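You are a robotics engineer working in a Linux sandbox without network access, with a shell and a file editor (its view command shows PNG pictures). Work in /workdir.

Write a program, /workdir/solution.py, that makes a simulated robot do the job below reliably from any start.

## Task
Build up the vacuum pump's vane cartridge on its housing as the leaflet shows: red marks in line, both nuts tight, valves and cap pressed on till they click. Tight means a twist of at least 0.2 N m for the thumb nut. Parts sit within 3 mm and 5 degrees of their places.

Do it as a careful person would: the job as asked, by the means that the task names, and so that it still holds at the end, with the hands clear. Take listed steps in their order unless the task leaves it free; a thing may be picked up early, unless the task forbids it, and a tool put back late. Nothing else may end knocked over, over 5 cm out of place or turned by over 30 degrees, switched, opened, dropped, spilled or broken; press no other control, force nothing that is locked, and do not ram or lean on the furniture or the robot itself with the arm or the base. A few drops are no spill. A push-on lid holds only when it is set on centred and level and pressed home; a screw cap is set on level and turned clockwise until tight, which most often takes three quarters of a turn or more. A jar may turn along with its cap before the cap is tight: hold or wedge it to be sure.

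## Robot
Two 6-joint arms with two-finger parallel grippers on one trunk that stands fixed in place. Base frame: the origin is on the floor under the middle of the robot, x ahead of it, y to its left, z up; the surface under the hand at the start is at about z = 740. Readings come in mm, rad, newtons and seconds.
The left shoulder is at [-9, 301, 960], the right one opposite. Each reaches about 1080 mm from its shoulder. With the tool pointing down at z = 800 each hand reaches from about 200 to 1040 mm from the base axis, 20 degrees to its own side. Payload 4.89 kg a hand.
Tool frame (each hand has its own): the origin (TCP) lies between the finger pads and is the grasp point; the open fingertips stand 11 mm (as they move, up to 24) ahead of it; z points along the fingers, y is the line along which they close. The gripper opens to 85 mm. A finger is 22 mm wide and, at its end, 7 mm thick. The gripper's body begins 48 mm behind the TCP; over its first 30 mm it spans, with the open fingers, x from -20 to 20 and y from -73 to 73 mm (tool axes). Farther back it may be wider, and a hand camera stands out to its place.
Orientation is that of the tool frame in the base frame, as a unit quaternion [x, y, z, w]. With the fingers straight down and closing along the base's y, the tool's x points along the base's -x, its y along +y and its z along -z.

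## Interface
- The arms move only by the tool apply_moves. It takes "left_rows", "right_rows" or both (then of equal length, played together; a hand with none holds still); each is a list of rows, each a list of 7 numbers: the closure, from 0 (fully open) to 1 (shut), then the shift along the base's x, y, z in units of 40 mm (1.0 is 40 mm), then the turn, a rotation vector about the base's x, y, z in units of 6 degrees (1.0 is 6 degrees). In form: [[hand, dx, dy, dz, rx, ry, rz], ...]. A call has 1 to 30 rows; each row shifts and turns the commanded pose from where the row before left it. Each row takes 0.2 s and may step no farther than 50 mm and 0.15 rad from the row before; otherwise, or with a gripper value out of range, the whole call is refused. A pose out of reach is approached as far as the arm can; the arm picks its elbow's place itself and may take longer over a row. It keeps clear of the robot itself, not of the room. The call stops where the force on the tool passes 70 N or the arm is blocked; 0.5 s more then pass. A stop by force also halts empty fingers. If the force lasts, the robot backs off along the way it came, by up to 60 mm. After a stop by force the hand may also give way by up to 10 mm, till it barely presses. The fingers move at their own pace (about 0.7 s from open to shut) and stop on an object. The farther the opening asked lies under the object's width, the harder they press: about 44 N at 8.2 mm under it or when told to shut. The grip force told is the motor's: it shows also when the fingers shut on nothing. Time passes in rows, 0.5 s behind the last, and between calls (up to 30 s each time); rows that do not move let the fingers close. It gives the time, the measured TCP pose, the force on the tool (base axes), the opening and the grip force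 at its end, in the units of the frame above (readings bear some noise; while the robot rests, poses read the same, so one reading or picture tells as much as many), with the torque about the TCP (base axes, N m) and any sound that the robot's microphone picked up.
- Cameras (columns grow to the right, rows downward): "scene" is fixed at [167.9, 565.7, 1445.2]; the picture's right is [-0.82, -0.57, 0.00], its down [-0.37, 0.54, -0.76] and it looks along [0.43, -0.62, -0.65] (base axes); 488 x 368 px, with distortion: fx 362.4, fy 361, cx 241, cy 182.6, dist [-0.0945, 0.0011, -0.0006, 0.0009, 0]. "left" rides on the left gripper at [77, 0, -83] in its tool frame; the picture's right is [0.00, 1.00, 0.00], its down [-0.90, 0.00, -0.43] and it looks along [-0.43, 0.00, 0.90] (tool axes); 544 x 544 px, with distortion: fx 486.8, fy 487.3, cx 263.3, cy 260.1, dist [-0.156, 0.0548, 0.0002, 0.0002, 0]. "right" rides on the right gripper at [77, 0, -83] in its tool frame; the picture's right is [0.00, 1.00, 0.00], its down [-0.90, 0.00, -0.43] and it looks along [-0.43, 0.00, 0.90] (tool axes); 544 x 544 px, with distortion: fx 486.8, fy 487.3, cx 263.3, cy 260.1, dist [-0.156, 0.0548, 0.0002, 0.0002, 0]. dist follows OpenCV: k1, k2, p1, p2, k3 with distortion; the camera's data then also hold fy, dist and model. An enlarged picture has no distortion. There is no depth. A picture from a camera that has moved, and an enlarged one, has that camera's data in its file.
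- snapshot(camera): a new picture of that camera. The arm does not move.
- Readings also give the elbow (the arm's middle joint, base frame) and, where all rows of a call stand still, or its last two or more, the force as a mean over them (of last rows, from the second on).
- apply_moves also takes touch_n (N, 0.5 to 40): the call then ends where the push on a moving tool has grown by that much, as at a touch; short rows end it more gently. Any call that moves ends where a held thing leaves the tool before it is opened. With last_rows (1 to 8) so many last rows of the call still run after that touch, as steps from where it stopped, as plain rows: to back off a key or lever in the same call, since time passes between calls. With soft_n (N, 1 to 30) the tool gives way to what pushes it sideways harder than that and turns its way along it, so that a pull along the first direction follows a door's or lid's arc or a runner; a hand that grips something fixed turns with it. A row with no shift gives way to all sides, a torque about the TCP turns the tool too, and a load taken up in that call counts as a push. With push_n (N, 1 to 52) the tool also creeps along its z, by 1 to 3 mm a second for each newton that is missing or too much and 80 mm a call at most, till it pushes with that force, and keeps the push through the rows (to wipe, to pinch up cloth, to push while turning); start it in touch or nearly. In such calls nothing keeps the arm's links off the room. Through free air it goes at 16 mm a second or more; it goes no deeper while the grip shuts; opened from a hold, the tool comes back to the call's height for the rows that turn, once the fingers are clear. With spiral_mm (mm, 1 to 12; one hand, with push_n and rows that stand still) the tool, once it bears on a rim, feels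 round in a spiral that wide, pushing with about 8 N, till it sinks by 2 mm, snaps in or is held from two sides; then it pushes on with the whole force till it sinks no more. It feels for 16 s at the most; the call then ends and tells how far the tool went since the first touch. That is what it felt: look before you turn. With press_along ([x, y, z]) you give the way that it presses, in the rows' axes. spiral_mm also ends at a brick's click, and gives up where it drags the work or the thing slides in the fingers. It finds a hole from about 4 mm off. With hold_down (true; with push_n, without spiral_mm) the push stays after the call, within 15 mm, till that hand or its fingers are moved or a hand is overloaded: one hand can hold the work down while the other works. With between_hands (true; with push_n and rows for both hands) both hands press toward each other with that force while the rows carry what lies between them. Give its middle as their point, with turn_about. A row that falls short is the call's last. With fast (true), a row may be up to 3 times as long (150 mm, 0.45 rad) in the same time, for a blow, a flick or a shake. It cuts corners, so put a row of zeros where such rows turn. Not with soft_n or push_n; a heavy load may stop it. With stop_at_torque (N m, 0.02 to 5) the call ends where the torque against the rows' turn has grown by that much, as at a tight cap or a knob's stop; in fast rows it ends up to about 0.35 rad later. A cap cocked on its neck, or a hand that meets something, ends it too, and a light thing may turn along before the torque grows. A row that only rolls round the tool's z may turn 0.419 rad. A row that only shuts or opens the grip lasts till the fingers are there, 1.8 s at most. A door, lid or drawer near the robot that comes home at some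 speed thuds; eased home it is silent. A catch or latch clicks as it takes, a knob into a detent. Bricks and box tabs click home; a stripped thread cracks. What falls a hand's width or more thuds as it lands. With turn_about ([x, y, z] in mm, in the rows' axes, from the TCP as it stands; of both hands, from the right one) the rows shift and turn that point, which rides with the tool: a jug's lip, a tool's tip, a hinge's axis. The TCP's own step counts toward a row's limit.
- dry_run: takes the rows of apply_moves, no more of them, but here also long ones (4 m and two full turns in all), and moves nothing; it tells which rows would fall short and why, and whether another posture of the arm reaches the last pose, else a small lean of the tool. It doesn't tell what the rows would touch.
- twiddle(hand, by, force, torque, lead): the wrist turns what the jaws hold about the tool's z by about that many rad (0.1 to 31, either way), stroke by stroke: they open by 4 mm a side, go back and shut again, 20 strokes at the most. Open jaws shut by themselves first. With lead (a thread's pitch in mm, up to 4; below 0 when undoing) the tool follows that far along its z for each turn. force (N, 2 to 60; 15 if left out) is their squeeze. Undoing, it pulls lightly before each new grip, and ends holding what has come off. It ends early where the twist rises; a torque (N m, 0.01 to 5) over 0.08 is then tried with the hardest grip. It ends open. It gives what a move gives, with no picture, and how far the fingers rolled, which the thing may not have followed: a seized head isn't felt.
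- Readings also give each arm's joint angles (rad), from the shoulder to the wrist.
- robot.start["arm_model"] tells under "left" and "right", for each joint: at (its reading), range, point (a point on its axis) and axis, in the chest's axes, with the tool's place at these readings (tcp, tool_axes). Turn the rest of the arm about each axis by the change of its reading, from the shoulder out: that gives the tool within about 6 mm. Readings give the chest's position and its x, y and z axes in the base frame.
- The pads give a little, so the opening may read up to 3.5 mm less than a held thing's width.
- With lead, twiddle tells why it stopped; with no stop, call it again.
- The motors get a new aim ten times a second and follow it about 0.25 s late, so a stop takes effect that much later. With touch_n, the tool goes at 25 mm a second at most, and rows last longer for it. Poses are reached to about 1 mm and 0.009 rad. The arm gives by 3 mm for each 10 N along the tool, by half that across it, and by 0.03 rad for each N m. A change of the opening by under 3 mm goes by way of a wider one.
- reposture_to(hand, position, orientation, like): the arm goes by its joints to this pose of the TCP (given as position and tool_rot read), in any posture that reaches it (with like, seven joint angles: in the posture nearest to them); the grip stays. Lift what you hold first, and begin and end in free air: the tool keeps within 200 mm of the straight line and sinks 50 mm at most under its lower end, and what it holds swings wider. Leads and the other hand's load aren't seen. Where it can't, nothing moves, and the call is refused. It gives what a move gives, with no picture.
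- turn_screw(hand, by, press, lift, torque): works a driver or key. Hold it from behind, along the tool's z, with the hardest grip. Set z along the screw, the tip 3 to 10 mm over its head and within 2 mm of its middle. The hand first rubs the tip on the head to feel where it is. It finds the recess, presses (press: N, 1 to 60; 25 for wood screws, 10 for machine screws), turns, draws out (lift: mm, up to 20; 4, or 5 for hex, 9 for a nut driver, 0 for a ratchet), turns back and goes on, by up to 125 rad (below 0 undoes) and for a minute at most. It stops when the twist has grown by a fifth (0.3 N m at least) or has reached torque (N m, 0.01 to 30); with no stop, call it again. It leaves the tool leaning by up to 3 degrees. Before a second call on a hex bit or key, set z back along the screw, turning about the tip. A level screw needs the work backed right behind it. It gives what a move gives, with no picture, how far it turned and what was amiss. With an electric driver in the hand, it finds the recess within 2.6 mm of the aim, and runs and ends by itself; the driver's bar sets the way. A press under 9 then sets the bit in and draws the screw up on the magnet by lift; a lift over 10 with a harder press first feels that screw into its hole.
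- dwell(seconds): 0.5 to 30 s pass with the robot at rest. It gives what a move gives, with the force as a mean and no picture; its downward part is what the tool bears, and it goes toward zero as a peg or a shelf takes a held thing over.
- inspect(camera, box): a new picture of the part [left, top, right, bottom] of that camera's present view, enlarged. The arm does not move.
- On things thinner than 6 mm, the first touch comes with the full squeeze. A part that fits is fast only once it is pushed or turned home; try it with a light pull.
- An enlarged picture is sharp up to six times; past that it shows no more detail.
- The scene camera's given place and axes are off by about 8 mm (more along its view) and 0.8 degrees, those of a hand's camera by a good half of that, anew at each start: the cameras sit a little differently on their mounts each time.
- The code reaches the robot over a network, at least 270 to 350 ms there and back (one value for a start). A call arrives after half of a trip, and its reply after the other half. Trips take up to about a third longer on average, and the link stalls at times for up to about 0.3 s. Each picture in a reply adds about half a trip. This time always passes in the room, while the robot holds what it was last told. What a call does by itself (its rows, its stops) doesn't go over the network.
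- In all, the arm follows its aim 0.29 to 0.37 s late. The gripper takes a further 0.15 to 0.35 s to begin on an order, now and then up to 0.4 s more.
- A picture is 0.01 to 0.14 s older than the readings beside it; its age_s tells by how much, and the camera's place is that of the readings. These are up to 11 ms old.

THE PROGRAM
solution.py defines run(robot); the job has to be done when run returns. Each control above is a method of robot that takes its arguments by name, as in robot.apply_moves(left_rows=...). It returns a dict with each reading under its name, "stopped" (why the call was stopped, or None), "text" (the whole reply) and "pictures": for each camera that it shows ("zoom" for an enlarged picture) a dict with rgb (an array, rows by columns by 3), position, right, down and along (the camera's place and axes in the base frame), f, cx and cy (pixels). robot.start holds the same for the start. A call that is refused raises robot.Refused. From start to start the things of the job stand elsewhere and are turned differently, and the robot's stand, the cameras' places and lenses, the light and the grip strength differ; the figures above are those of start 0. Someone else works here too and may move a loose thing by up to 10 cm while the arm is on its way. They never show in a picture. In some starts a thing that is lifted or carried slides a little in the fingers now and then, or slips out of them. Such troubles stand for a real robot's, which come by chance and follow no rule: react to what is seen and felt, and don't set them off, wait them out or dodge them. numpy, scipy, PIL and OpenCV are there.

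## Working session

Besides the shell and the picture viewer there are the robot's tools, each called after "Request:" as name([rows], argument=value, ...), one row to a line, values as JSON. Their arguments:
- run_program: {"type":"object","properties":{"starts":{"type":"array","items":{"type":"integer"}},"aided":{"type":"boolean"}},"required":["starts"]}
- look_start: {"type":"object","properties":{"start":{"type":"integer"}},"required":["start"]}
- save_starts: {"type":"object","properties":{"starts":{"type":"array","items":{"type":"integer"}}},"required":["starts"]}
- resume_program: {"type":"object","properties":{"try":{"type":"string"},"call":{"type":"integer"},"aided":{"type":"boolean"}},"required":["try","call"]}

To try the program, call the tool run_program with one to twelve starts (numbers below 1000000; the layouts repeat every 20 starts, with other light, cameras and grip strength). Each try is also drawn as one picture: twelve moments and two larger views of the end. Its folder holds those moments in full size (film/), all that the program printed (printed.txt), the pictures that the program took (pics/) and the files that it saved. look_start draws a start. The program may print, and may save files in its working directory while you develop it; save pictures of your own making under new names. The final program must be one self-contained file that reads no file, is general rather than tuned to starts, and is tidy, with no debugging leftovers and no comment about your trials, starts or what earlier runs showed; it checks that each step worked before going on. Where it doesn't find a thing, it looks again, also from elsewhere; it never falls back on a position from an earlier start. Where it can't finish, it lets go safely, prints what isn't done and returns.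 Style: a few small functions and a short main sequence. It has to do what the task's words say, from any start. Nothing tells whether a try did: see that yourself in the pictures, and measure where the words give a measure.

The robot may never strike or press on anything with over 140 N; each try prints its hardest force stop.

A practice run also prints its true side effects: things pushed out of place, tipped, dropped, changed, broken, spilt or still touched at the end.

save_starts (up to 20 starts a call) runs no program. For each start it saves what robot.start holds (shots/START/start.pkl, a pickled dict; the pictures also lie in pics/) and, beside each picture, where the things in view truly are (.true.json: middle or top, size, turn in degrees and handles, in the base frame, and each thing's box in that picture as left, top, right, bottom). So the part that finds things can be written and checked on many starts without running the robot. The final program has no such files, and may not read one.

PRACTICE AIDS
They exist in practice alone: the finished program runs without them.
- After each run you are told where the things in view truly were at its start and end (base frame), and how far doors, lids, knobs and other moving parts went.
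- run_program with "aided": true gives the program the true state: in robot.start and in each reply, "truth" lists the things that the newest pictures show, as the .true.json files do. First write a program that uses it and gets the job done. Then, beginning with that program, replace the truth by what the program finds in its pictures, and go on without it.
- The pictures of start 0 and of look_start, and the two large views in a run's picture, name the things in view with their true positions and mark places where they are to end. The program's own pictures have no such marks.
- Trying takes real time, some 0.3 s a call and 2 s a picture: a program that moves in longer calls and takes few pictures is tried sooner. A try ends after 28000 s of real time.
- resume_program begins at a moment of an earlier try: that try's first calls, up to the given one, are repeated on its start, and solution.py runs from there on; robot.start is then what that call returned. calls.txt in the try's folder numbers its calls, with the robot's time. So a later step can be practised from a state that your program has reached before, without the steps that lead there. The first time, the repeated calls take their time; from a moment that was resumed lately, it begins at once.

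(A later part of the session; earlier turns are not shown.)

```bash
cd /workdir && cat src/f_job.py
```

```text
# ---------------------------------------------------------------- the job

STEPS = [
    Step(SEAL, 0, 0, -9, (SHAFT_TOP, 0), 0),
    Step(TALL_ROTOR, 0, 0, 0, (SHAFT_TOP,)),
    Step(TALL_STATOR, 0, 0, 0, (STUD_TOP,)),
    *[Step(TALL_VANE, x, 0, 0, (24,), 24) for x in (-14.4, 14.4)],
    Step(MIDDLE_PLATE, 0, 0, 24, (STUD_TOP,)),
    Step(SHORT_ROTOR, 0, 0, 34, (SHAFT_TOP,)),
    Step(SHORT_STATOR, 0, 0, 34, (STUD_TOP,)),
    *[Step(SHORT_VANE, x, 0, 34, (50,), 50) for x in (-14.4, 14.4)],
    Step(COVER, 0, 0, 50, (STUD_TOP,)),
    *[Step(DOWEL, x, y, -11.8, (62,), 62) for x, y in DOWEL_HOLES],
    *[Step(COLLAR, x, y, 62, (STUD_TOP,)) for x, y in STUDS],
    *[Step(NUT, x, y, 72, (STUD_TOP,), finish="screw") for x, y in STUDS],
    Step(CAP, 0, 0, 62, (67,), finish="click"),
    *[Step(VALVE, x, y, 62, (68.3,), finish="click") for x, y in NIPPLES],
]

SURVEY = {"right": [(450, -170, 0, 10), (450, -370, -10, 10), (450, -370, -65, 0), (600, -370, -45, 0),
                    (730, -340, -15, 0), (610, -220, 0, 10), (760, -170, 0, 10), (745, -40, 0, 10)],
          "left": [(450, 250, 0, 10), (450, 40, 0, 10), (600, 90, 0, 10), (600, 280, 0, 10), (730, 210, 10, 0)]}
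BENCH_HEIGHT = 740.0
ATTEMPTS = 16
SEATED = 2.2       # how far over its seat a part may seem to be when it is home
THREAD = 6.0       # how far over its seat a nut meets the thread
NUT_TORQUE, TIGHT = 0.35, 0.27  # N m: the twist asked for, and the least that is accepted


def survey_poses(arm, offset):
    return [pose(x - offset, y, 1080 - offset, yaw, pitch) @ DOWN for x, y, yaw, pitch in SURVEY[arm.side]]


class Job:
    def __init__(self, robot):
        self.robot, self.arms = robot, [Arm(robot, "right"), Arm(robot, "left")]
        self.bench, self.arm, self.todo = None, self.arms[1], list(STEPS)
        self.site = self.arm.tool  # where a part was last taken from
        self.combed = set()        # the kinds that the whole bench has been searched for in vain

    # ---- getting about

    def use(self, arm):
        """Send the other arm to its rest before this one works."""
        if self.arm is not arm:
            self.travel(self.arm.rest)
        self.arm = arm

    def above(self, tool):
        """The pose over this one at which the hand and its load clear the studs."""
        hang = max(25, np.linalg.norm(self.arm.held.pose[:3, 3])) if self.arm.held else 25
        return raised(tool, max(0, self.bench.housing[2, 3] + STUD_TOP + 14 + hang - tool[2, 3]))

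    def refuge(self, tool):
        """The nearest upright pose at which the hand may turn, clear of the leaflet and the wall."""
        x, y, z = tool[:3, 3]
        x, y = min(x, self.bench.housing[0, 3] + 40 + 0.5 * (z - 900)), max(y, self.bench.walls[1].pose[1, 3] + 320)
        return pose(x, y, z, self.arm.twist(tool) - self.arm.twist(pose(x, y, z) @ DOWN)) @ DOWN

    def travel(self, goal):
        arm = self.arm
        if self.bench is None:
            return arm.move(goal)
        start, end = self.above(arm.tool), self.above(goal)
        if apart(start, end) < 15 and np.linalg.norm(turn_between(start, end)) < 10:
            return arm.move(goal)
        return arm.move(start, self.refuge(start), self.refuge(end), end, goal)

    def approach(self, goal):
        """Travel to a pose that work starts from; a move ends early where it touches the edge of the reach."""
        for _ in range(2):
            self.travel(goal)
            if apart(self.arm.tool, goal) < 15:
                return
            say("FELL SHORT", self.arm.tool[:3, 3], goal[:3, 3])
            self.arm.move(self.refuge(self.above(self.arm.tool)))
        raise Trouble(f"the {self.arm.side} arm does not reach far enough")

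    def look_from(self, arm, tool):
        self.use(arm)
        arm.opening = FULL_OPENING
        self.travel(tool)
        return arm.snapshot()

    # ---- finding things

    def calibrate(self, guess):
        """Look at the housing from several sides, to learn its pose and the camera's mount."""
        arm, point, views = self.arm, guess[:3, 3], []
        ahead = -arm.twist(pose(*point) @ DOWN)
        level = [pose(*point + 130 * UP, ahead + turn) @ DOWN for turn in (-80, 80)]
        for tool in (aimed(point, 250, ahead, 12), level[0], aimed(point, 250, ahead, -20, 55),
                     aimed(point, 250, ahead, -20, -55), level[1]):
            arm.move(tool)
            views.append(arm.close_up(point + 10 * UP, 85))
        found = calibrate(views, guess)
        say(arm.side, "housing", found.pose[:3, 3], heading(found.pose), found.score, arm.camera.offset)
        if found.score < 0.5:
            raise Trouble(f"the {arm.side} camera does not make out the housing")
        arm.housing = found.pose
        return views

    def map_bench(self, offset):
        right, left = self.arms
        views = [self.look_from(right, tool) for tool in survey_poses(right, offset)]
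        found = strongest([part for view in views for part in housings(view, BENCH_HEIGHT)])
        if not found:
            raise Trouble("the housing is not in sight")
        close = self.calibrate(found[0].pose)
        views += [self.look_from(left, tool) for tool in survey_poses(left, offset)]
        close += self.calibrate(right.housing)
        self.bench = Bench(right.housing, views)
        for view in views + close:
            self.bench.observe(view, self.wanted())
        for view in close:
            if self.lacks(SHORT_VANE):
                self.bench.search_top(view, self.bench.flange, [SHORT_VANE])
        say("parts", [(p.kind.name, int(p.pose[0, 3]), int(p.pose[1, 3]), round(float(p.score), 2)) for p in self.bench.parts])

    def explore(self):
        """Map the bench; where that fails, once more from other places."""
        try:
            self.map_bench(0)
        except Trouble as trouble:
            print(f"{trouble}; looking again")
            self.map_bench(40)

    def wanted(self):
        return [step.kind for step in self.todo]

    def nearest(self, point):
        """Take the arm into use that looks best at a point; far out, each reaches only its own side."""
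        self.use(self.arms[int(point[1] > (100 if point[0] < 740 else 0))])
        return self.arm

    def vantage(self, part, yaws, *tools):
        """Of some tool poses and those that look at a part from some sides, the first with a good view."""
        aims = [self.refuge(self.above(aimed(part.pose[:3, 3], 230, yaw))) for yaw in yaws]
        return max([*tools, *filter(self.arm.reaches, aims)], default=None,
                   key=lambda tool: min(0.7, self.bench.visible(part, tool)))

    def examine(self, part, radius):
        """See from three sides how a part lies that is thought to be within a radius of some pose."""
        arm, bench, views = self.nearest(part.middle), self.bench, []
        for yaws in ((-90, -130, -50), (0, -25, 25), (90, 130, 50)):
            if (tool := self.vantage(part, yaws)) is not None:
                arm.opening = FULL_OPENING
                self.travel(tool)
                views.append(arm.close_up(part.middle, max(part.size[0], part.size[3] / 2) + radius + 10))
        seen = bench.make_out(views, part.kind.upright, part.middle, radius, part) if views else replace(part, score=0)
        say("examined", part.kind.name, part.middle, radius, seen.kind.size[3], seen.middle, round(leaning(seen.pose)), seen.score, views=views, parts=[seen], ctx=(self, part, radius))
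        confirmed = seen.score >= 0.55 and seen.kind.upright is part.kind.upright
        bench.forget(part, doubt=not confirmed)
        if seen.score >= 0.55:
            bench.keep([seen := replace(seen, score=max(seen.score, 0.7))], certain=seen.score > 0.7)
        return seen if confirmed and seen in bench.parts else None

    def lookouts(self, kind):
        """Arms and poses to look from: round the hand and its last pick, at unknown things, everywhere."""
        unknown = [thing.pose for thing in self.bench.clutter if thing.pose[1, 3] < 340
                   and abs(max(thing.size[:2]) - max(kind.size[0], kind.height / 2)) < 12]
        spots = [(self.arm.tool, (0,)), (self.site, (0, 80, -80)), *[(spot, (0,)) for spot in unknown],
                 (self.bench.housing, (0, 80, -80))]
        for spot, yaws in spots:
            arm = self.nearest(spot[:3, 3])
            yield from ((arm, self.refuge(aimed([*spot[:2, 3], self.bench.z], 350, yaw))) for yaw in yaws)
        for offset in (0, 40):
            for arm in sorted(self.arms, key=lambda arm: arm is not self.arm):
                yield from ((arm, tool) for tool in survey_poses(arm, offset))

    def search(self, view, kind):
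        """Go over a picture for a kind in any posture, enlarging the fixtures and what has its colour."""
        arm, bench, clues = self.arm, self.bench, []
        bench.upset.add(kind)
        bench.observe(view, self.wanted())
        say("search", kind.name, [(p.kind.size, p.pose[:3, 3].round(), round(float(p.score), 2)) for p in bench.parts_of(kind)], np.array(bench.clues(view, kind)).round().tolist(), view=view, parts=bench.parts)
        for spot in bench.clues(view, kind) * self.lacks(kind):
            clues += bench.clues(arm.close_up(spot, max(kind.size[0], kind.height / 2) + 22), kind)[:1]
        for fixture, supports in ((bench.rack, [bench.rack]), (bench.flange, [bench.flange, bench.top()])):
            if self.lacks(kind) and (kind is DOWEL or not clues) and bench.in_view(view, fixture):
                close = arm.close_up(apply(fixture.pose, 25 * UP), fixture.size[0] + 25)
                if kind is DOWEL and fixture is bench.rack:
                    bench.keep(bench.racked_pins(close))
                    clues += [pin.middle for pin in bench.empty_sleeves() if not bench.doubted(kind, pin.middle)]
                for support in supports * (not clues):
                    bench.search_top(close, support, [kind, *FALLEN.get(kind, [])])
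                say("search", kind.name, [(p.kind.size, p.pose[:3, 3].round(), round(float(p.score), 2)) for p in bench.parts_of(kind)], view=close, parts=bench.parts)
        shape = FALLEN[kind][0] if kind is DOWEL else kind
        for spot in clues:
            if self.lacks(kind):
                self.examine(Part(shape, pose(*spot - shape.height / 2 * UP)), 8 + shape.size[0] / 2)

    def lacks(self, kind):
        return len(self.bench.parts_of(kind)) < (1 if kind in self.combed else self.wanted().count(kind))

    def locate(self, kind):
        """The next part of a kind to take; if too few are known, they are searched for first."""
        for _ in range(2):
            bench, lookouts = self.bench, self.lookouts(kind)
            while self.lacks(kind) and (lookout := next(lookouts, None)):
                self.search(self.look_from(*lookout), kind)
            if self.lacks(kind):
                self.combed.add(kind)
            if bench.parts_of(kind):
                return max(bench.parts_of(kind), key=lambda part: part.score + overlap(part, bench.top()))
            bench.doubts = []
        raise Missing(f"no {kind.name} can be found")

    # ---- planning

    def seat(self, arm, step):
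        """A step's pose as an arm sees it; the vanes go where their rotor's slots are."""
        frame = self.bench.rotor if step.kind in (TALL_VANE, SHORT_VANE) and step.gates else np.eye(4)
        return arm.housing @ frame @ pose(step.x, step.y, step.z)

    def asides(self, kind, part=None):
        """Places in the open where a part can be set down, to be gripped anew."""
        bench = self.bench
        if kind is DOWEL:
            spots = [apply(inverse(bench.housing), pin.pose[:3, 3]) for pin in bench.empty_sleeves()]
            return [Step(kind, x, y, z, (z + SLEEVE_DEPTH,), z + SLEEVE_DEPTH) for x, y, z in spots]
        return [Step(kind, x, y, -HOUSING_HEIGHT, (), period=180 * bool(kind.righted), gap=12)
                for x, y in bench.free_spots(kind, part)]

    def plan(self, part, step):
        """An arm, a grip and where it takes the part: to its place if possible, else a stage nearer."""
        kind, places = part.kind, [step] * (part.kind.upright is step.kind)
        ways = [(partial(plain_grips, kind, False), self.asides(kind, part))]
        if kind.righted:
            ways.insert(0, (partial(turning_grips, kind), places * (step.kind is DOWEL) + self.asides(kind.righted, part)))
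        elif kind is DOWEL or not part.tilted:
            ways.insert(0, (partial(plain_grips, kind, True), places))
        arms = sorted(self.arms, key=lambda arm: np.linalg.norm(part.pose[:3, 3] - arm.base) + 130 * (arm.side == "left"))
        for batches, goals in ways:
            for goal, arm in product(goals, arms):
                if grip := best_grip(arm, part, batches(), self.bench, goal, self.seat(arm, goal)):
                    return arm, grip, goal
        return min(arms, key=lambda arm: not in_reach(arm, raised(pose(*part.pose[:3, 3]) @ DOWN, 40))), None, None

    # ---- taking a part

    def revisit(self, part, step):
        """A part as it lies now, since it may have been moved or knocked over; None if it is gone."""
        if (step.kind in self.bench.upset or part.score < 0.7) and not part.sunk:
            return self.examine(part, 8)
        arm, grip, _ = self.plan(part, step)
        self.use(arm)
        upright = grip and leaning(grip.pose) < 5
        hover = self.above(grip.tool(part.pose)) if upright else self.refuge(self.above(aimed(part.pose[:3, 3], 230, 0)))
        self.bench.observe(self.look_from(arm, hover), self.wanted())
        return min(self.bench.parts_of(step.kind), key=lambda other: apart(other.pose, part.pose), default=None)

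    def fetch(self, step):
        """Take up a part for a step, or one in its way; gives where that is to go, or None if it was dragged."""
        part = self.revisit(self.locate(step.kind), step)
        if part is None:
            raise Trouble(f"the {step.kind.name} is no longer there")
        arm, grip, goal = self.plan(part, step)
        way = None if grip else best_drag(arm, part, self.bench.obstacles(but=part))
        if not grip and not way:
            part = self.hindrance(part, step)
            arm, grip, goal = self.plan(part, step)
        say("plan", part.kind.size, part.pose[:3, 3], heading(part.pose), arm.side, grip and ("turn" if grip.turned else "plain"), "direct" if goal is step else goal and (goal.x, goal.y))
        self.use(arm)
        self.site = part.pose
        if grip:
            self.pick(part, grip)
        else:
            self.drag(part, *way)
        return goal

    def hindrance(self, part, step):
        """The nearest loose part that hems another in and can itself be moved aside."""
        gaps = {other: distance_from(other, part.middle) - part.size[0] for other in self.bench.sure(but=part)}
        for other in sorted(gaps, key=gaps.get):
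            if gaps[other] < 40 and not other.sunk and self.plan(other, step)[1]:
                return other
        self.bench.forget(part, doubt=True)
        raise Trouble(f"there is no room to take the {part.kind.name}")

    def look_closely(self, part, *tools):
        """A part's exact pose, seen from a given pose or a better one; a fallen part's is known already."""
        arm, kind = self.arm, part.kind
        guess = raised(part.pose, arm.housing[2, 3] - self.bench.housing[2, 3])
        tool = self.vantage(part, (0, 45, -45, 90, -90, 130, -130), *tools)
        if kind.righted or part.tilted or tool is None:
            return guess
        if not any(tool is given for given in tools):
            arm.opening = FULL_OPENING
        self.approach(tool)
        view = arm.close_up(apply(guess, max(0.7 * kind.height, kind.height - 12) * UP), kind.size[0] + 16)
        seen = refind(view, kind.above(max(part.sunk - 1, kind.height - 36)), guess, 4, 6 if kind.period else 0)
        say("look", kind.name, kind.size[3], arm.side, part.pose[:3, 3], seen.pose[:3, 3] - guess[:3, 3], seen.score, view=view, parts=[seen])
        for family in FAMILIES[:2]:
            if kind in family:
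                rival = identify(view, sorted(family, key=lambda other: other is not kind), seen.pose)
                if rival.score > max(0.5, seen.score + 0.1):
                    self.bench.forget(part)
                    self.bench.keep([rival])
                    raise Trouble(f"the {kind.name} is not as it seemed to be")
        if seen.score < 0.42:
            self.examine(part, 16)
            raise Trouble(f"the {kind.name} is not where it seemed to be")
        return seen.pose

    def pick(self, part, grip):
        arm, kind = self.arm, part.kind
        clear = kind.height + 3 - apply(inverse(grip.pose), [(x, 0, 24) for x in (-11, 11)])[:, 2].min()
        gap, pads, near = grip.opened - grip.width, 20 * UP, self.bench.around(part)
        free = headroom(arm, grip.tool(part.pose @ pose(z=clear)), grip.points(gap), near)
        arm.opening, arm.latched = grip.opened, False
        place = self.look_closely(part, raised(grip.tool(part.pose), clear + free + 18))
        tool, over = grip.tool(place), grip.tool(place @ pose(z=clear))
        if arm.opening != grip.opened or kind.righted or part.tilted:
            arm.opening = grip.opened
            self.approach(raised(over, free + 18))
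        room = min(clearances(arm, [tool], grip.points(gap), near)[0], gap / 2)
        arm.settle(raised(over, free), pads, np.clip(room - 2, 0.7, 20))
        touched = arm.move(over, raised(tool, -2 * (kind.height < 6)), pace=4, touch_n=5)["stopped"]
        if touched and arm.tool[2, 3] - tool[2, 3] > 2.5:
            self.bench.bumps += [post(pose(*apply(arm.tool, (0, side * (grip.opened / 2 + 3), 24))), 0, 0, 3, 0) for side in (-1, 1)]
            raise Trouble(f"the fingers met something beside the {kind.name}")
        if kind.height > 6:
            arm.settle(tool, pads, 0.8 if abs(grip.pose[0, 3]) > 2 or kind.bite < 7 else 1.6)
        slip = apply(inverse(arm.tool) @ tool, pads) - pads
        arm.set_fingers(grip.width - 10)
        self.bench.forget(part, doubt=not grip.fits(arm.width))
        say("gripped", arm.width, "free", free, "room", room, "grip", grip.pose[:3, 3], round(leaning(grip.pose)), grip.opened, "slip", slip)
        if not grip.fits(arm.width):
            raise Trouble(f"the fingers missed the {kind.name}")
        arm.held = replace(grip.carried, pose=nudged(grip.carried.pose, slip * [1, 0, 1]))

    def drag(self, part, tool, shift):
        """Slide a part that is too hemmed in to grip out into the open."""
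        arm = self.arm
        say("drag", part.kind.name, part.pose[:3, 3], tool[:3, 3], shift)
        tool = nudged(tool, self.look_closely(part)[:3, 3] - part.pose[:3, 3])
        self.bench.forget(part, doubt=True)
        arm.opening = 0.0
        self.approach(raised(tool, 30))
        arm.settle(raised(tool, 16), 20 * UP, 0.8)
        arm.lower(tool[2, 3] - 3, 3)
        arm.move(nudged(arm.tool, shift), pace=3, push_n=6 if part.size[1] < 20 else 20, press_along=[0, 0, -1])
        say("dragged", arm.tool[:3, 3] - tool[:3, 3])
        arm.move(self.above(arm.tool))

    # ---- setting a part on

    def measure_swing(self):
        """See how a long pin hangs in the fingers, as a small swing moves its end far."""
        arm, grip = self.arm, self.arm.held
        view = arm.close_up(apply(arm.tool @ grip.pose, grip.kind.height / 2 * UP), 48)
        pads = apply(inverse(grip.pose), 20 * UP)
        seen = fit([view], grip.kind, view.tool @ grip.pose, (0.4, 0.3, 0.3, 1, 2, 0.4), 3.5, view.tool, pads)
        say("in hand", arm.width, (inverse(view.tool) @ seen.pose)[:3, 3] - grip.pose[:3, 3], turn_between(grip.pose, inverse(view.tool) @ seen.pose), seen.score, view=view, parts=[seen])
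        if seen.score > 0.4:
            arm.held = replace(grip, pose=inverse(view.tool) @ seen.pose)

    def bring(self, step):
        """Carry the held part over its seat and line it up with what guides it; gives the seat."""
        arm = self.arm
        _, seat = best_setting(arm, arm.held, step, self.seat(arm, step), self.bench.obstacles())
        if seat is None:
            raise Trouble(f"the place for the {step.kind.name} is out of reach")
        self.approach(self.above(arm.held.tool(seat)))
        if step.kind is DOWEL:
            self.measure_swing()
        if not step.gates:
            arm.move(arm.held.tool(raised(seat, 32)))
        for gate in step.gates:
            tool = arm.held.tool(raised(seat, gate + 3 - step.z))
            arm.move(tool, pace=5, touch_n=6)
            if arm.tool[2, 3] - tool[2, 3] > 3:
                say("stopped before gate", arm.tool[2, 3] - tool[2, 3])
                break
            arm.settle(tool, arm.held.pose[:3, 3], 0.65)
            say("off by", apply(arm.tool, arm.held.pose[:3, 3]) - apply(tool, arm.held.pose[:3, 3]), turn_between(tool, arm.tool))
        return seat

    def sink(self, step, seat):
        """Lower the held part, and wiggle it where it catches; gives how far it stays short."""
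        arm = self.arm
        goal = arm.held.tool(raised(seat, arm.held.lift(step.surface - step.z) + THREAD * (step.finish == "screw")))
        arm.lower(goal[2, 3] - 2, 6)
        say("lowered", arm.tool[2, 3] - goal[2, 3])
        for radius, twist in ((1.6, 0), (2.4, 0.8), (3.2, 0.8)):
            if arm.tool[2, 3] - goal[2, 3] > SEATED and step.gates and not self.clicked(step):
                arm.wiggle(goal[:2, 3], radius, twist * bool(step.kind.period))
                say("wiggled", arm.tool[:3, 3] - goal[:3, 3], turn_between(goal, arm.tool))
        return arm.tool[2, 3] - goal[2, 3]

    def clicked(self, step):
        return step.finish == "click" and self.arm.latched

    def press(self):
        """Press the held part till it has clicked."""
        arm = self.arm
        for force in (22, 32, 40):
            if not arm.latched:
                arm.move(raised(arm.tool, -force / 3 - 3), pace=2, touch_n=force)
                say("pressed", force, arm.tool[2, 3], arm.latched)
        return arm.latched

    def screw(self, slid):
        """Turn the held nut down till it is tight; one that has slid in the fingers is gripped anew."""
        arm = self.arm
        if slid > SEATED:
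            arm.set_fingers(arm.held.width + 8)
            arm.lower(arm.tool[2, 3] - slid, 5)
        for _ in range(4):
            reply = arm.note(self.robot.twiddle(hand=arm.side, by=31, force=15, torque=NUT_TORQUE, lead=1.0))
            arm.held, arm.opening = None, arm.width
            say("twiddled", arm.tool[2, 3], reply["stopped"], reply.get("fingers rolled"))
            if reply["stopped"]:
                slipped_at = re.search(r"about ([\d.]+) N m", reply["stopped"])
                return float(slipped_at[1]) > TIGHT if slipped_at else "rose to the torque" in reply["stopped"]
        return False

    def tamp(self, seat):
        """Press the seal flush with the fingertips, as it may have cocked on its pocket's rim."""
        arm = self.arm
        arm.move(raised(arm.tool, 10))
        arm.set_fingers(16)
        flush = arm.housing[2, 3] + tip_ahead(16)
        arm.lower(flush - 2, 8)
        say("tamped", arm.tool[2, 3] - flush)
        if arm.tool[2, 3] > flush + 1.8:
            arm.wiggle(seat[:2, 3], 1.2, 0)
            say("wiggled", arm.tool[2, 3] - flush)

    def put(self, step):
        """Set the held part at a place and let go; tells whether it was felt to be home."""
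        arm, entry = self.arm, max(step.gates, default=step.z + 8)
        margin = 15 if step.kind is DOWEL else 3

        def caught():
            part = arm.tool @ arm.held.pose
            return apart(part, self.seat(arm, step)) < 4 and part[2, 3] - arm.housing[2, 3] < entry - margin

        for _ in range(3):
            seat = arm.tool @ arm.held.pose if caught() else self.bring(step)
            short = self.sink(step, raised(seat, self.seat(arm, step)[2, 3] - seat[2, 3]))
            home = short < step.kind.height and self.press() if step.finish == "click" else short < SEATED
            if home or (caught() and step.finish != "click"):
                break
            arm.move(self.above(arm.tool))
        else:
            raise Trouble(f"the {step.kind.name} will not go into its place")
        if step.finish == "screw":
            home = self.screw(short)
        if arm.held:
            arm.set_fingers(arm.held.width + step.gap)
        if step is STEPS[0]:
            self.tamp(seat)
        arm.move(self.above(arm.tool))
        if step not in self.todo:
            place = raised(seat, self.bench.housing[2, 3] + step.z - seat[2, 3])
            self.bench.parts.append(Part(step.kind, place, 1.0, step.surface - step.z))
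        return home

    # ---- checking

    def check(self, step, felt):
        """Look at a step's place; a part that is there but not home goes back on the map."""
        arm, bench, seat = self.arm, self.bench, self.seat(self.arm, step)
        arm.opening = FULL_OPENING
        self.travel(self.above(aimed(apply(arm.housing, 40 * UP), 190, 0, -6)))
        view = arm.close_up(apply(arm.housing, (step.z + min(step.kind.height, 74)) * UP), 62)
        seen = find_over(view, step.kind, seat, max(step.gates) - step.z + 2)
        height = seen.pose[2, 3] - seat[2, 3]
        say("check", step.kind.name, felt, (inverse(seat) @ seen.pose)[:3, 3], turn_between(seat, seen.pose)[2], seen.score, view=view, parts=[seen, Part(seen.kind, seat)])
        there = seen.score > 0.5 and height > -SEATED and shows(view, seen, seat)
        proud = there and height > (5 if step.kind in (TALL_VANE, SHORT_VANE) else SEATED + 0.6)
        likely = felt or not step.finish and (there or step.kind in (DOWEL, SHORT_VANE))
        if likely and not proud and shows(view, Part(step.kind, seat), seat, expected=felt):
            bench.add(Part(step.kind, bench.housing @ inverse(arm.housing) @ seat))
            bench.watch_rotor(view, arm.housing)
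            say("rotor", bench.rotor[:2, 3], heading(bench.rotor))
            return True
        if there:
            place = bench.housing @ inverse(arm.housing) @ seen.pose
            bench.parts.append(Part(step.kind, place, 1.0, max(0.1, step.surface - step.z - height)))
        return False

    def recover(self, step):
        """Get the hand clear and empty; tells whether the part has come to its place after all."""
        arm = self.arm
        say("recover", arm.tool[:3, 3], arm.width)
        if not arm.held or self.clicked(step):
            arm.set_fingers(max(arm.opening, arm.width + 5))
        arm.move(self.above(arm.tool))
        if arm.held:
            self.set_aside()
            return False
        return apart(arm.tool, self.bench.housing) < 70 and self.check(step, self.clicked(step))

    def set_aside(self):
        arm, solids = self.arm, self.bench.obstacles()
        goals = self.asides(arm.held.kind)
        if not goals:
            raise Trouble(f"there is no place to set down the {arm.held.kind.name}")
        self.put(max(goals, key=lambda goal: min(3, best_setting(arm, arm.held, goal, self.seat(arm, goal), solids)[0])))

    def complete(self, step):
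        """Do one step, with as many fresh tries as it takes, within reason."""
        troubled, self.bench.bumps, self.bench.doubts = False, [], []
        for _ in range(ATTEMPTS):
            try:
                if troubled and self.recover(step):
                    return
                troubled, goal = False, self.fetch(step)
                if goal is step and self.check(step, self.put(step)):
                    return
                if goal not in (step, None):
                    self.put(goal)
            except Trouble as trouble:
                print(trouble)
                self.bench.upset.add(step.kind)
                troubled = True
        raise Trouble(f"the {step.kind.name} could not be set in its place")

    def withdraw(self):
        """Set down whatever is still held and take the hand away."""
        with suppress(Trouble, self.robot.Refused):
            if self.arm.held:
                self.set_aside()
        with suppress(Trouble, self.robot.Refused):
            self.travel(self.arm.rest)


def run(robot):
    job = Job(robot)
    try:
        job.explore()
        while job.todo:
            checkpoint(job)
            job.complete(job.todo[0])
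            job.todo.pop(0)
    except (Trouble, Missing, robot.Refused) as reason:
        print(f"Stopped, as {reason}. Not done: {', '.join(kind.name for kind in job.wanted())}.")
    job.withdraw()
```

```bash
cd /workdir && cat src/c_bench.py
```

```text
# ---------------------------------------------------------------- the bench

FAMILIES = [[SHORT_STATOR, TALL_STATOR, MIDDLE_PLATE, COVER], [TALL_ROTOR, SHORT_ROTOR],
            [NUT], [CAP], [SEAL], [VALVE], [TALL_VANE], [COLLAR], [SHORT_VANE]]
LEAFLET_HALF_WIDTH, LEAFLET_LENGTH, LEAFLET_LEAN = 209.0, 320.0, 60.0


def wood_at(views, points):
    """Which points of the bench any picture shows as bare wood."""
    return np.any([(lookup(view.colours["wood"], view.project(points)) > 0)
                   & (apply(inverse(view.pose), points)[..., 2] > 50) for view in views], axis=0)


def find_leaflet(views, floor):
    """The leaflet's foot: the edge of the wide gap in the wood behind the housing."""
    cells = np.dstack([*np.mgrid[-600:600:2.0, 0:400:2.0], np.zeros((600, 200))])
    wood = wood_at(views, apply(floor, cells))
    feet = np.mgrid[-220:220:3.0, 70:220:2.0].reshape(2, -1).T

    def bare(yaw, margin):
        half = LEAFLET_HALF_WIDTH + margin
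        border = [(x, -margin, 0) for x in np.linspace(-200, 200, 40)]
        border += [(side * half, y, 0) for side in (-1, 1) for y in range(10, 130, 10)]
        index = np.int32((feet[:, None] + apply(pose(yaw=yaw), border)[:, :2] + [600, 0]) / 2)
        return wood[index[..., 0], index[..., 1].clip(0, 199)].mean(1)

    yaws = np.arange(-15, 15.1, 1.0)
    scores = np.array([bare(yaw, 2) + bare(yaw, 7) - bare(yaw, -2) - bare(yaw, -7) for yaw in yaws])
    turn, foot = np.unravel_index(scores.argmax(), scores.shape)
    paper = floor @ pose(*feet[foot], yaw=yaws[turn], roll=LEAFLET_LEAN)
    return Solid(paper @ pose(0, LEAFLET_LENGTH / 2, -200), (LEAFLET_HALF_WIDTH, LEAFLET_LENGTH / 2, 0.5, 200))


def find_walls(views, z):
    """The walls stand where the wood ends, ahead of the robot and to its right."""
    cells = np.dstack([*np.mgrid[200:1400:4.0, -900:600:4.0], np.full((300, 375), z)])
    wood = wood_at(views, cells)
    back, right = cells[wood.sum(1) > 25, 0, 0].max(), cells[0, wood.sum(0) > 25, 1].min()
    return [Solid(pose(back + 100, 0, z), (100, 2000, 1, 2000)), Solid(pose(0, right - 100, z), (2000, 100, 1, 2000))]


class Bench:
    """What is known of the bench: its fixtures, the loose parts, other things and what is built."""

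    def __init__(self, housing, views):
        self.housing, self.z = housing, housing[2, 3] - HOUSING_HEIGHT
        self.floor = housing @ pose(z=-HOUSING_HEIGHT)
        self.flange = Solid(self.floor, (64, 44, 3, FLANGE_HEIGHT))
        self.leaflet, self.walls = find_leaflet(views, self.floor), find_walls(views, self.z)
        self.rack = self.find_rack(views)
        self.built = [Solid(self.floor, (*PLATE, HOUSING_HEIGHT))]
        self.rotor = np.eye(4)  # how the top rotor sits in the housing's frame
        self.parts, self.clutter = self.pins(), []
        self.upset = set()      # the kinds that may have fallen over
        self.doubts, self.bumps = [], []  # sightings that did not hold, and what the fingers have met

    def find_rack(self, views):
        racks = []
        for view in sorted(views, key=lambda view: -view.colours["steel"][:360].sum()):
            racks = strongest(racks + detect(view, [RACK], self.z, self.open_pixels(view, [self.leaflet])))
            if racks and racks[0].score > 0.7:
                break
        if not racks:
            raise Trouble("the rack is not in sight")
        return racks[0]

    def pins(self):
        return [Part(DOWEL, self.rack.pose @ pose(x, y, SLEEVE_TOP - SLEEVE_DEPTH), 1.0, SLEEVE_DEPTH) for x, y in SLEEVES]

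    def empty_sleeves(self):
        return [pin for pin in self.pins() if not any(overlap(pin, part) for part in self.parts_of(DOWEL))]

    def parts_of(self, kind):
        return [part for part in self.parts if part.kind.upright is kind]

    def sure(self, but=None):
        """The loose parts that have been seen well."""
        return [part for part in self.parts if part is not but and part.score > 0.6]

    def top(self):
        """The topmost plate of the stack."""
        return [solid for solid in self.built if solid.size[:3] == PLATE][-1]

    def add(self, part):
        self.built.append(part)
        if part.kind is COVER:
            self.built += [post(part.pose, 0, 0, 8.6, 17), *[post(part.pose, x, y, 3, 18.3) for x, y in NIPPLES]]

    def fixtures(self):
        """All that stands fast but the flange and the walls."""
        floor, rack = self.floor, self.rack.pose
        return [self.leaflet, self.rack, Solid(rack, (97, 11, 1, 6)), *[post(rack, x, y, 7, SLEEVE_TOP) for x, y in SLEEVES],
                Solid(self.housing, (5.1, 3.5, 1, SHAFT_TOP)), *[post(self.housing, x, y, 3, STUD_TOP) for x, y in STUDS],
                *[post(floor, x, y, 5.5, FLANGE_HEIGHT + 5) for x in (-56, 56) for y in (-36, 36)], *self.built]

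    def obstacles(self, but=None):
        loose = [thing for thing in self.parts + self.clutter if but is None or not overlap(thing, but)]
        return [*self.fixtures(), self.flange, *self.walls, *loose, *self.bumps]

    def around(self, part):
        """What the hand has to keep clear of as it takes a part."""
        if part.tilted:
            return [*self.obstacles(but=part), Solid(raised(self.floor, -1), (2000, 2000, 1, 0))]
        return standing_out(self.obstacles(but=part), part.pose[2, 3] + part.sunk)

    def free_spots(self, kind, but=None):
        """The most open spot in front of the housing on each side, in the housing's frame."""
        solids, best = self.obstacles(but), []
        for side in (1, -1):
            spots = np.array([(side * x, y, 0) for x in range(0, 250, 15) for y in range(-300, -90, 15)], float)
            room = np.min([distance_outside(solid.size, apply(inverse(solid.pose) @ self.floor, spots))
                           for solid in solids], axis=0) - kind.size[0]
            worths = np.minimum(room, 70) - 0.03 * np.linalg.norm(spots, axis=1)
            best.append((worths.max(), *spots[worths.argmax(), :2]))
        return [(x, y) for _, x, y in sorted(best, reverse=True)]

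    def open_pixels(self, view, solids):
        """The pixels near bare wood that these solids do not cover."""
        reach = 45 * view.pixels_per_mm(view.on_plane(view.centre[None], self.z)[0])
        near = cv2.distanceTransform(np.uint8(~view.colours["wood"]), cv2.DIST_L2, 3) < reach
        return near & view.clear & ~silhouettes(view, solids + self.walls, self.z, 2)

    def in_view(self, view, thing):
        return (apply(inverse(view.pose), thing.pose[:3, 3])[2] > 50
                and view.share(view.clear, surround(thing, 0, min(thing.size[3], 24))) > 0.9)

    def visible(self, part, tool):
        """The share of a part that the camera sees past other things from a tool pose."""
        points = np.vstack([surround(part, -1, z, 8) for z in (part.sunk + 2, part.size[3])])
        rays = points + np.linspace(0.02, 1, 40)[:, None, None] * ((tool @ MOUNT)[:3, 3] - points)
        room = np.min([distance_from(solid, rays).min(0) for solid in self.obstacles(but=part)], axis=0)
        local = apply(inverse(tool @ MOUNT), points)
        return np.mean((room > 0) & (abs(local[:, :2]).max(1) < 0.5 * local[:, 2]))

    def doubted(self, kind, spot):
        """Whether a close look has twice failed to show a kind at a spot."""
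        return sum(other is kind.upright and np.linalg.norm((at - spot)[:2]) < 12 for other, at in self.doubts) > 1

    def forget(self, part, doubt=False):
        self.parts = [other for other in self.parts if other is not part]
        if doubt:
            self.doubts.append((part.kind.upright, part.middle))

    def keep(self, found, certain=False):
        found = [part for part in found if certain or not self.doubted(part.kind, part.middle)]
        self.parts = strongest(found + [part for part in self.parts if part.score > 0.25])

    def observe(self, view, wanted):
        """Bring the loose things up to date with one picture."""
        perched = [part for part in self.parts if part.pose[2, 3] > self.z + 5]
        free = self.open_pixels(view, [*self.fixtures(), self.flange, *perched])
        for part in self.parts:
            if self.in_view(view, part) and view.share(free, surround(part, -1, part.size[3])) > 0.8:
                part.score *= 0.85 * (view.share(view.colours["wood"], surround(part, -1, part.size[3])) < 0.5)
        found = []
        for family in FAMILIES:
            kinds = [kind for kind in family if kind in wanted]
            new = detect(view, kinds, self.z, free) if kinds else []
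            if family[0].colour != "black":
                free &= ~silhouettes(view, new, self.z, 1.5)
            found += [part for part in new if not any(overlap(part, solid) for solid in (self.flange, self.rack))]
        self.keep(found + self.racked_vanes(view) * (TALL_VANE in wanted))
        self.note_clutter(view, free)

    def racked_vanes(self, view):
        slots = [Part(TALL_VANE, self.rack.pose @ pose(x, y, RACK_HEIGHT - SLOT_DEPTH), 0.9, SLOT_DEPTH) for x, y in SLOTS]
        return [vane for vane in slots if self.in_view(view, vane)
                and view.share(view.colours["brown"], np.vstack([surround(vane, -1.5, z) for z in (12, 21)])) > 0.2]

    def racked_pins(self, view):
        return [pin for pin in self.empty_sleeves() if refind(view, DOWEL.above(48), pin.pose, 3).score > 0.42]

    def note_clutter(self, view, free):
        """Keep as an obstacle whatever else lies on the wood."""
        scale = view.pixels_per_mm(view.on_plane(view.centre[None], self.z)[0])
        rest = free & ~view.colours["wood"] & ~silhouettes(view, [*self.fixtures(), self.flange, *self.parts], self.z, 5)
        rest = cv2.morphologyEx(np.uint8(rest), cv2.MORPH_OPEN, np.ones((int(3 * scale) + 1,) * 2))
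        self.clutter = [thing for thing in self.clutter if not self.in_view(view, thing)]
        for contour in cv2.findContours(rest, cv2.RETR_EXTERNAL, cv2.CHAIN_APPROX_SIMPLE)[0]:
            (x, y), (length, width), yaw = cv2.minAreaRect(np.float32(view.on_plane(contour[:, 0], self.z)[:, :2]))
            thing = Solid(pose(x, y, self.z, yaw), (length / 2, width / 2, 1, min(60, 1.5 * min(length, width))))
            if (max(length, width) < 120 and x > self.housing[0, 3] - 430
                    and view.share(view.colours["wood"], surround(thing, 4, 0)) > 0.6):
                self.clutter.append(thing)

    def evidence(self, view, kind, but=None):
        """How much each pixel of a picture speaks for a lost part or, below 0, against it."""
        loose, fixed = self.sure(but), [*self.fixtures(), self.flange]
        red_marks = post(self.floor, 0, -PLATE[1], 7, top_of(self.top()) - self.z)
        alike = [self.leaflet, *self.walls, *loose, red_marks, *[part for part in self.built if part.size[:3] != PLATE]]
        alike += [thing for thing in self.clutter if min(thing.size[:2]) > kind.size[0] + 12]
        alike += {"steel": fixed, "black": fixed, "blue": [self.flange, self.built[0]]}.get(kind.colour, [])
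        shows = cv2.morphologyEx(np.uint8(view.colours[kind.colour]), cv2.MORPH_CLOSE, np.ones((5, 5))) > 0
        bare = view.colours["wood"] & ~silhouettes(view, fixed + loose, self.z, 1)
        return np.float32(np.where(shows & ~silhouettes(view, alike, self.z, 2), 1, -0.4 * bare))

    def clues(self, view, kind):
        """The spots where a picture shows a patch of a part's colour that nothing known accounts for."""
        patches = cv2.morphologyEx(np.uint8(self.evidence(view, kind) > 0), cv2.MORPH_OPEN, np.ones((3, 3)))
        _, _, stats, pixels = cv2.connectedComponentsWithStats(patches)
        supports, found = [self.flange, self.rack, self.top()], []
        for area, pixel in zip(stats[1:, cv2.CC_STAT_AREA], pixels[1:]):
            ray = view.on_plane(np.tile(pixel, (24, 1)), self.z + np.arange(120, 0, -5)[:, None])
            hits = np.min([distance_from(support, ray - 5 * UP) for support in supports], axis=0) < 0
            spot = ray[hits.argmax() if hits.any() else -1]
            share = area / view.pixels_per_mm(spot) ** 2 / (2 * kind.size[0] * kind.height)
            if 0.1 < share < 6 and spot[1] < 380 and spot[0] > self.housing[0, 3] - 440 and not self.doubted(kind, spot):
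                found.append((abs(np.log(share)), spot))
        return [spot for _, spot in sorted(found, key=lambda entry: entry[0])[:4]]

    def ground(self, spot, but=None):
        """A function that gives the height of the bench, or of what stands on it, under points near a spot."""
        corner = spot[:2] - 150
        cells = np.dstack([*np.mgrid[:300, :300][::-1], np.zeros((300, 300))]) + [*corner, 0]
        heights = np.full((300, 300), self.z, np.float32)
        for solid in [*self.fixtures(), self.flange, *self.sure(but)]:
            if leaning(solid.pose) < 4 and distance_from(solid, spot) < 150:
                covered = distance_outside(solid.size, apply(inverse(solid.pose), cells)) < -1.5
                heights[covered] = heights[covered].clip(top_of(solid))
        return lambda points: cv2.remap(heights, np.float32(points[..., :2] - corner), None, cv2.INTER_NEAREST,
                                        borderMode=cv2.BORDER_REPLICATE)

    def make_out(self, views, kind, spot, radius, but=None):
        """The best match for a part near a spot, however it may lie there."""
        evidence = [self.evidence(view, kind, but) for view in views]
        return find_fallen(views, evidence, kind, spot, radius, self.ground(spot, but))

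    def search_top(self, view, support, kinds):
        """Look for small parts that rest on the flange, the rack or the stack."""
        z = top_of(support)
        layer = Solid(raised(support.pose, support.size[3]), (*support.size[:3], 16))
        free = view.clear & silhouettes(view, [layer], z, 6) & ~silhouettes(view, standing_out(self.fixtures(), z), z, 0)
        self.keep([part for kind in kinds if kind.size[1] < 20 for part in detect(view, [kind], z, free, 12)
                   if part.score > 0.56 and distance_from(support, raised(part.pose, -9)[:3, 3]) < -1.5])

    def watch_rotor(self, view, housing):
        """Note how the top rotor sits, as long as it is in sight."""
        rotors = [part for part in self.built if isinstance(part, Part) and part.kind in (TALL_ROTOR, SHORT_ROTOR)]
        if rotors and top_of(rotors[-1]) > top_of(self.top()) - 2:
            seat = housing @ inverse(self.housing) @ rotors[-1].pose
            seen = fit([view], rotors[-1].kind.above(12), seat, (0.4, 0.4, 0, 0, 0, 4), 1.5)
            self.rotor = inverse(seat) @ seen.pose if seen.score > 0.4 else np.eye(4)
```

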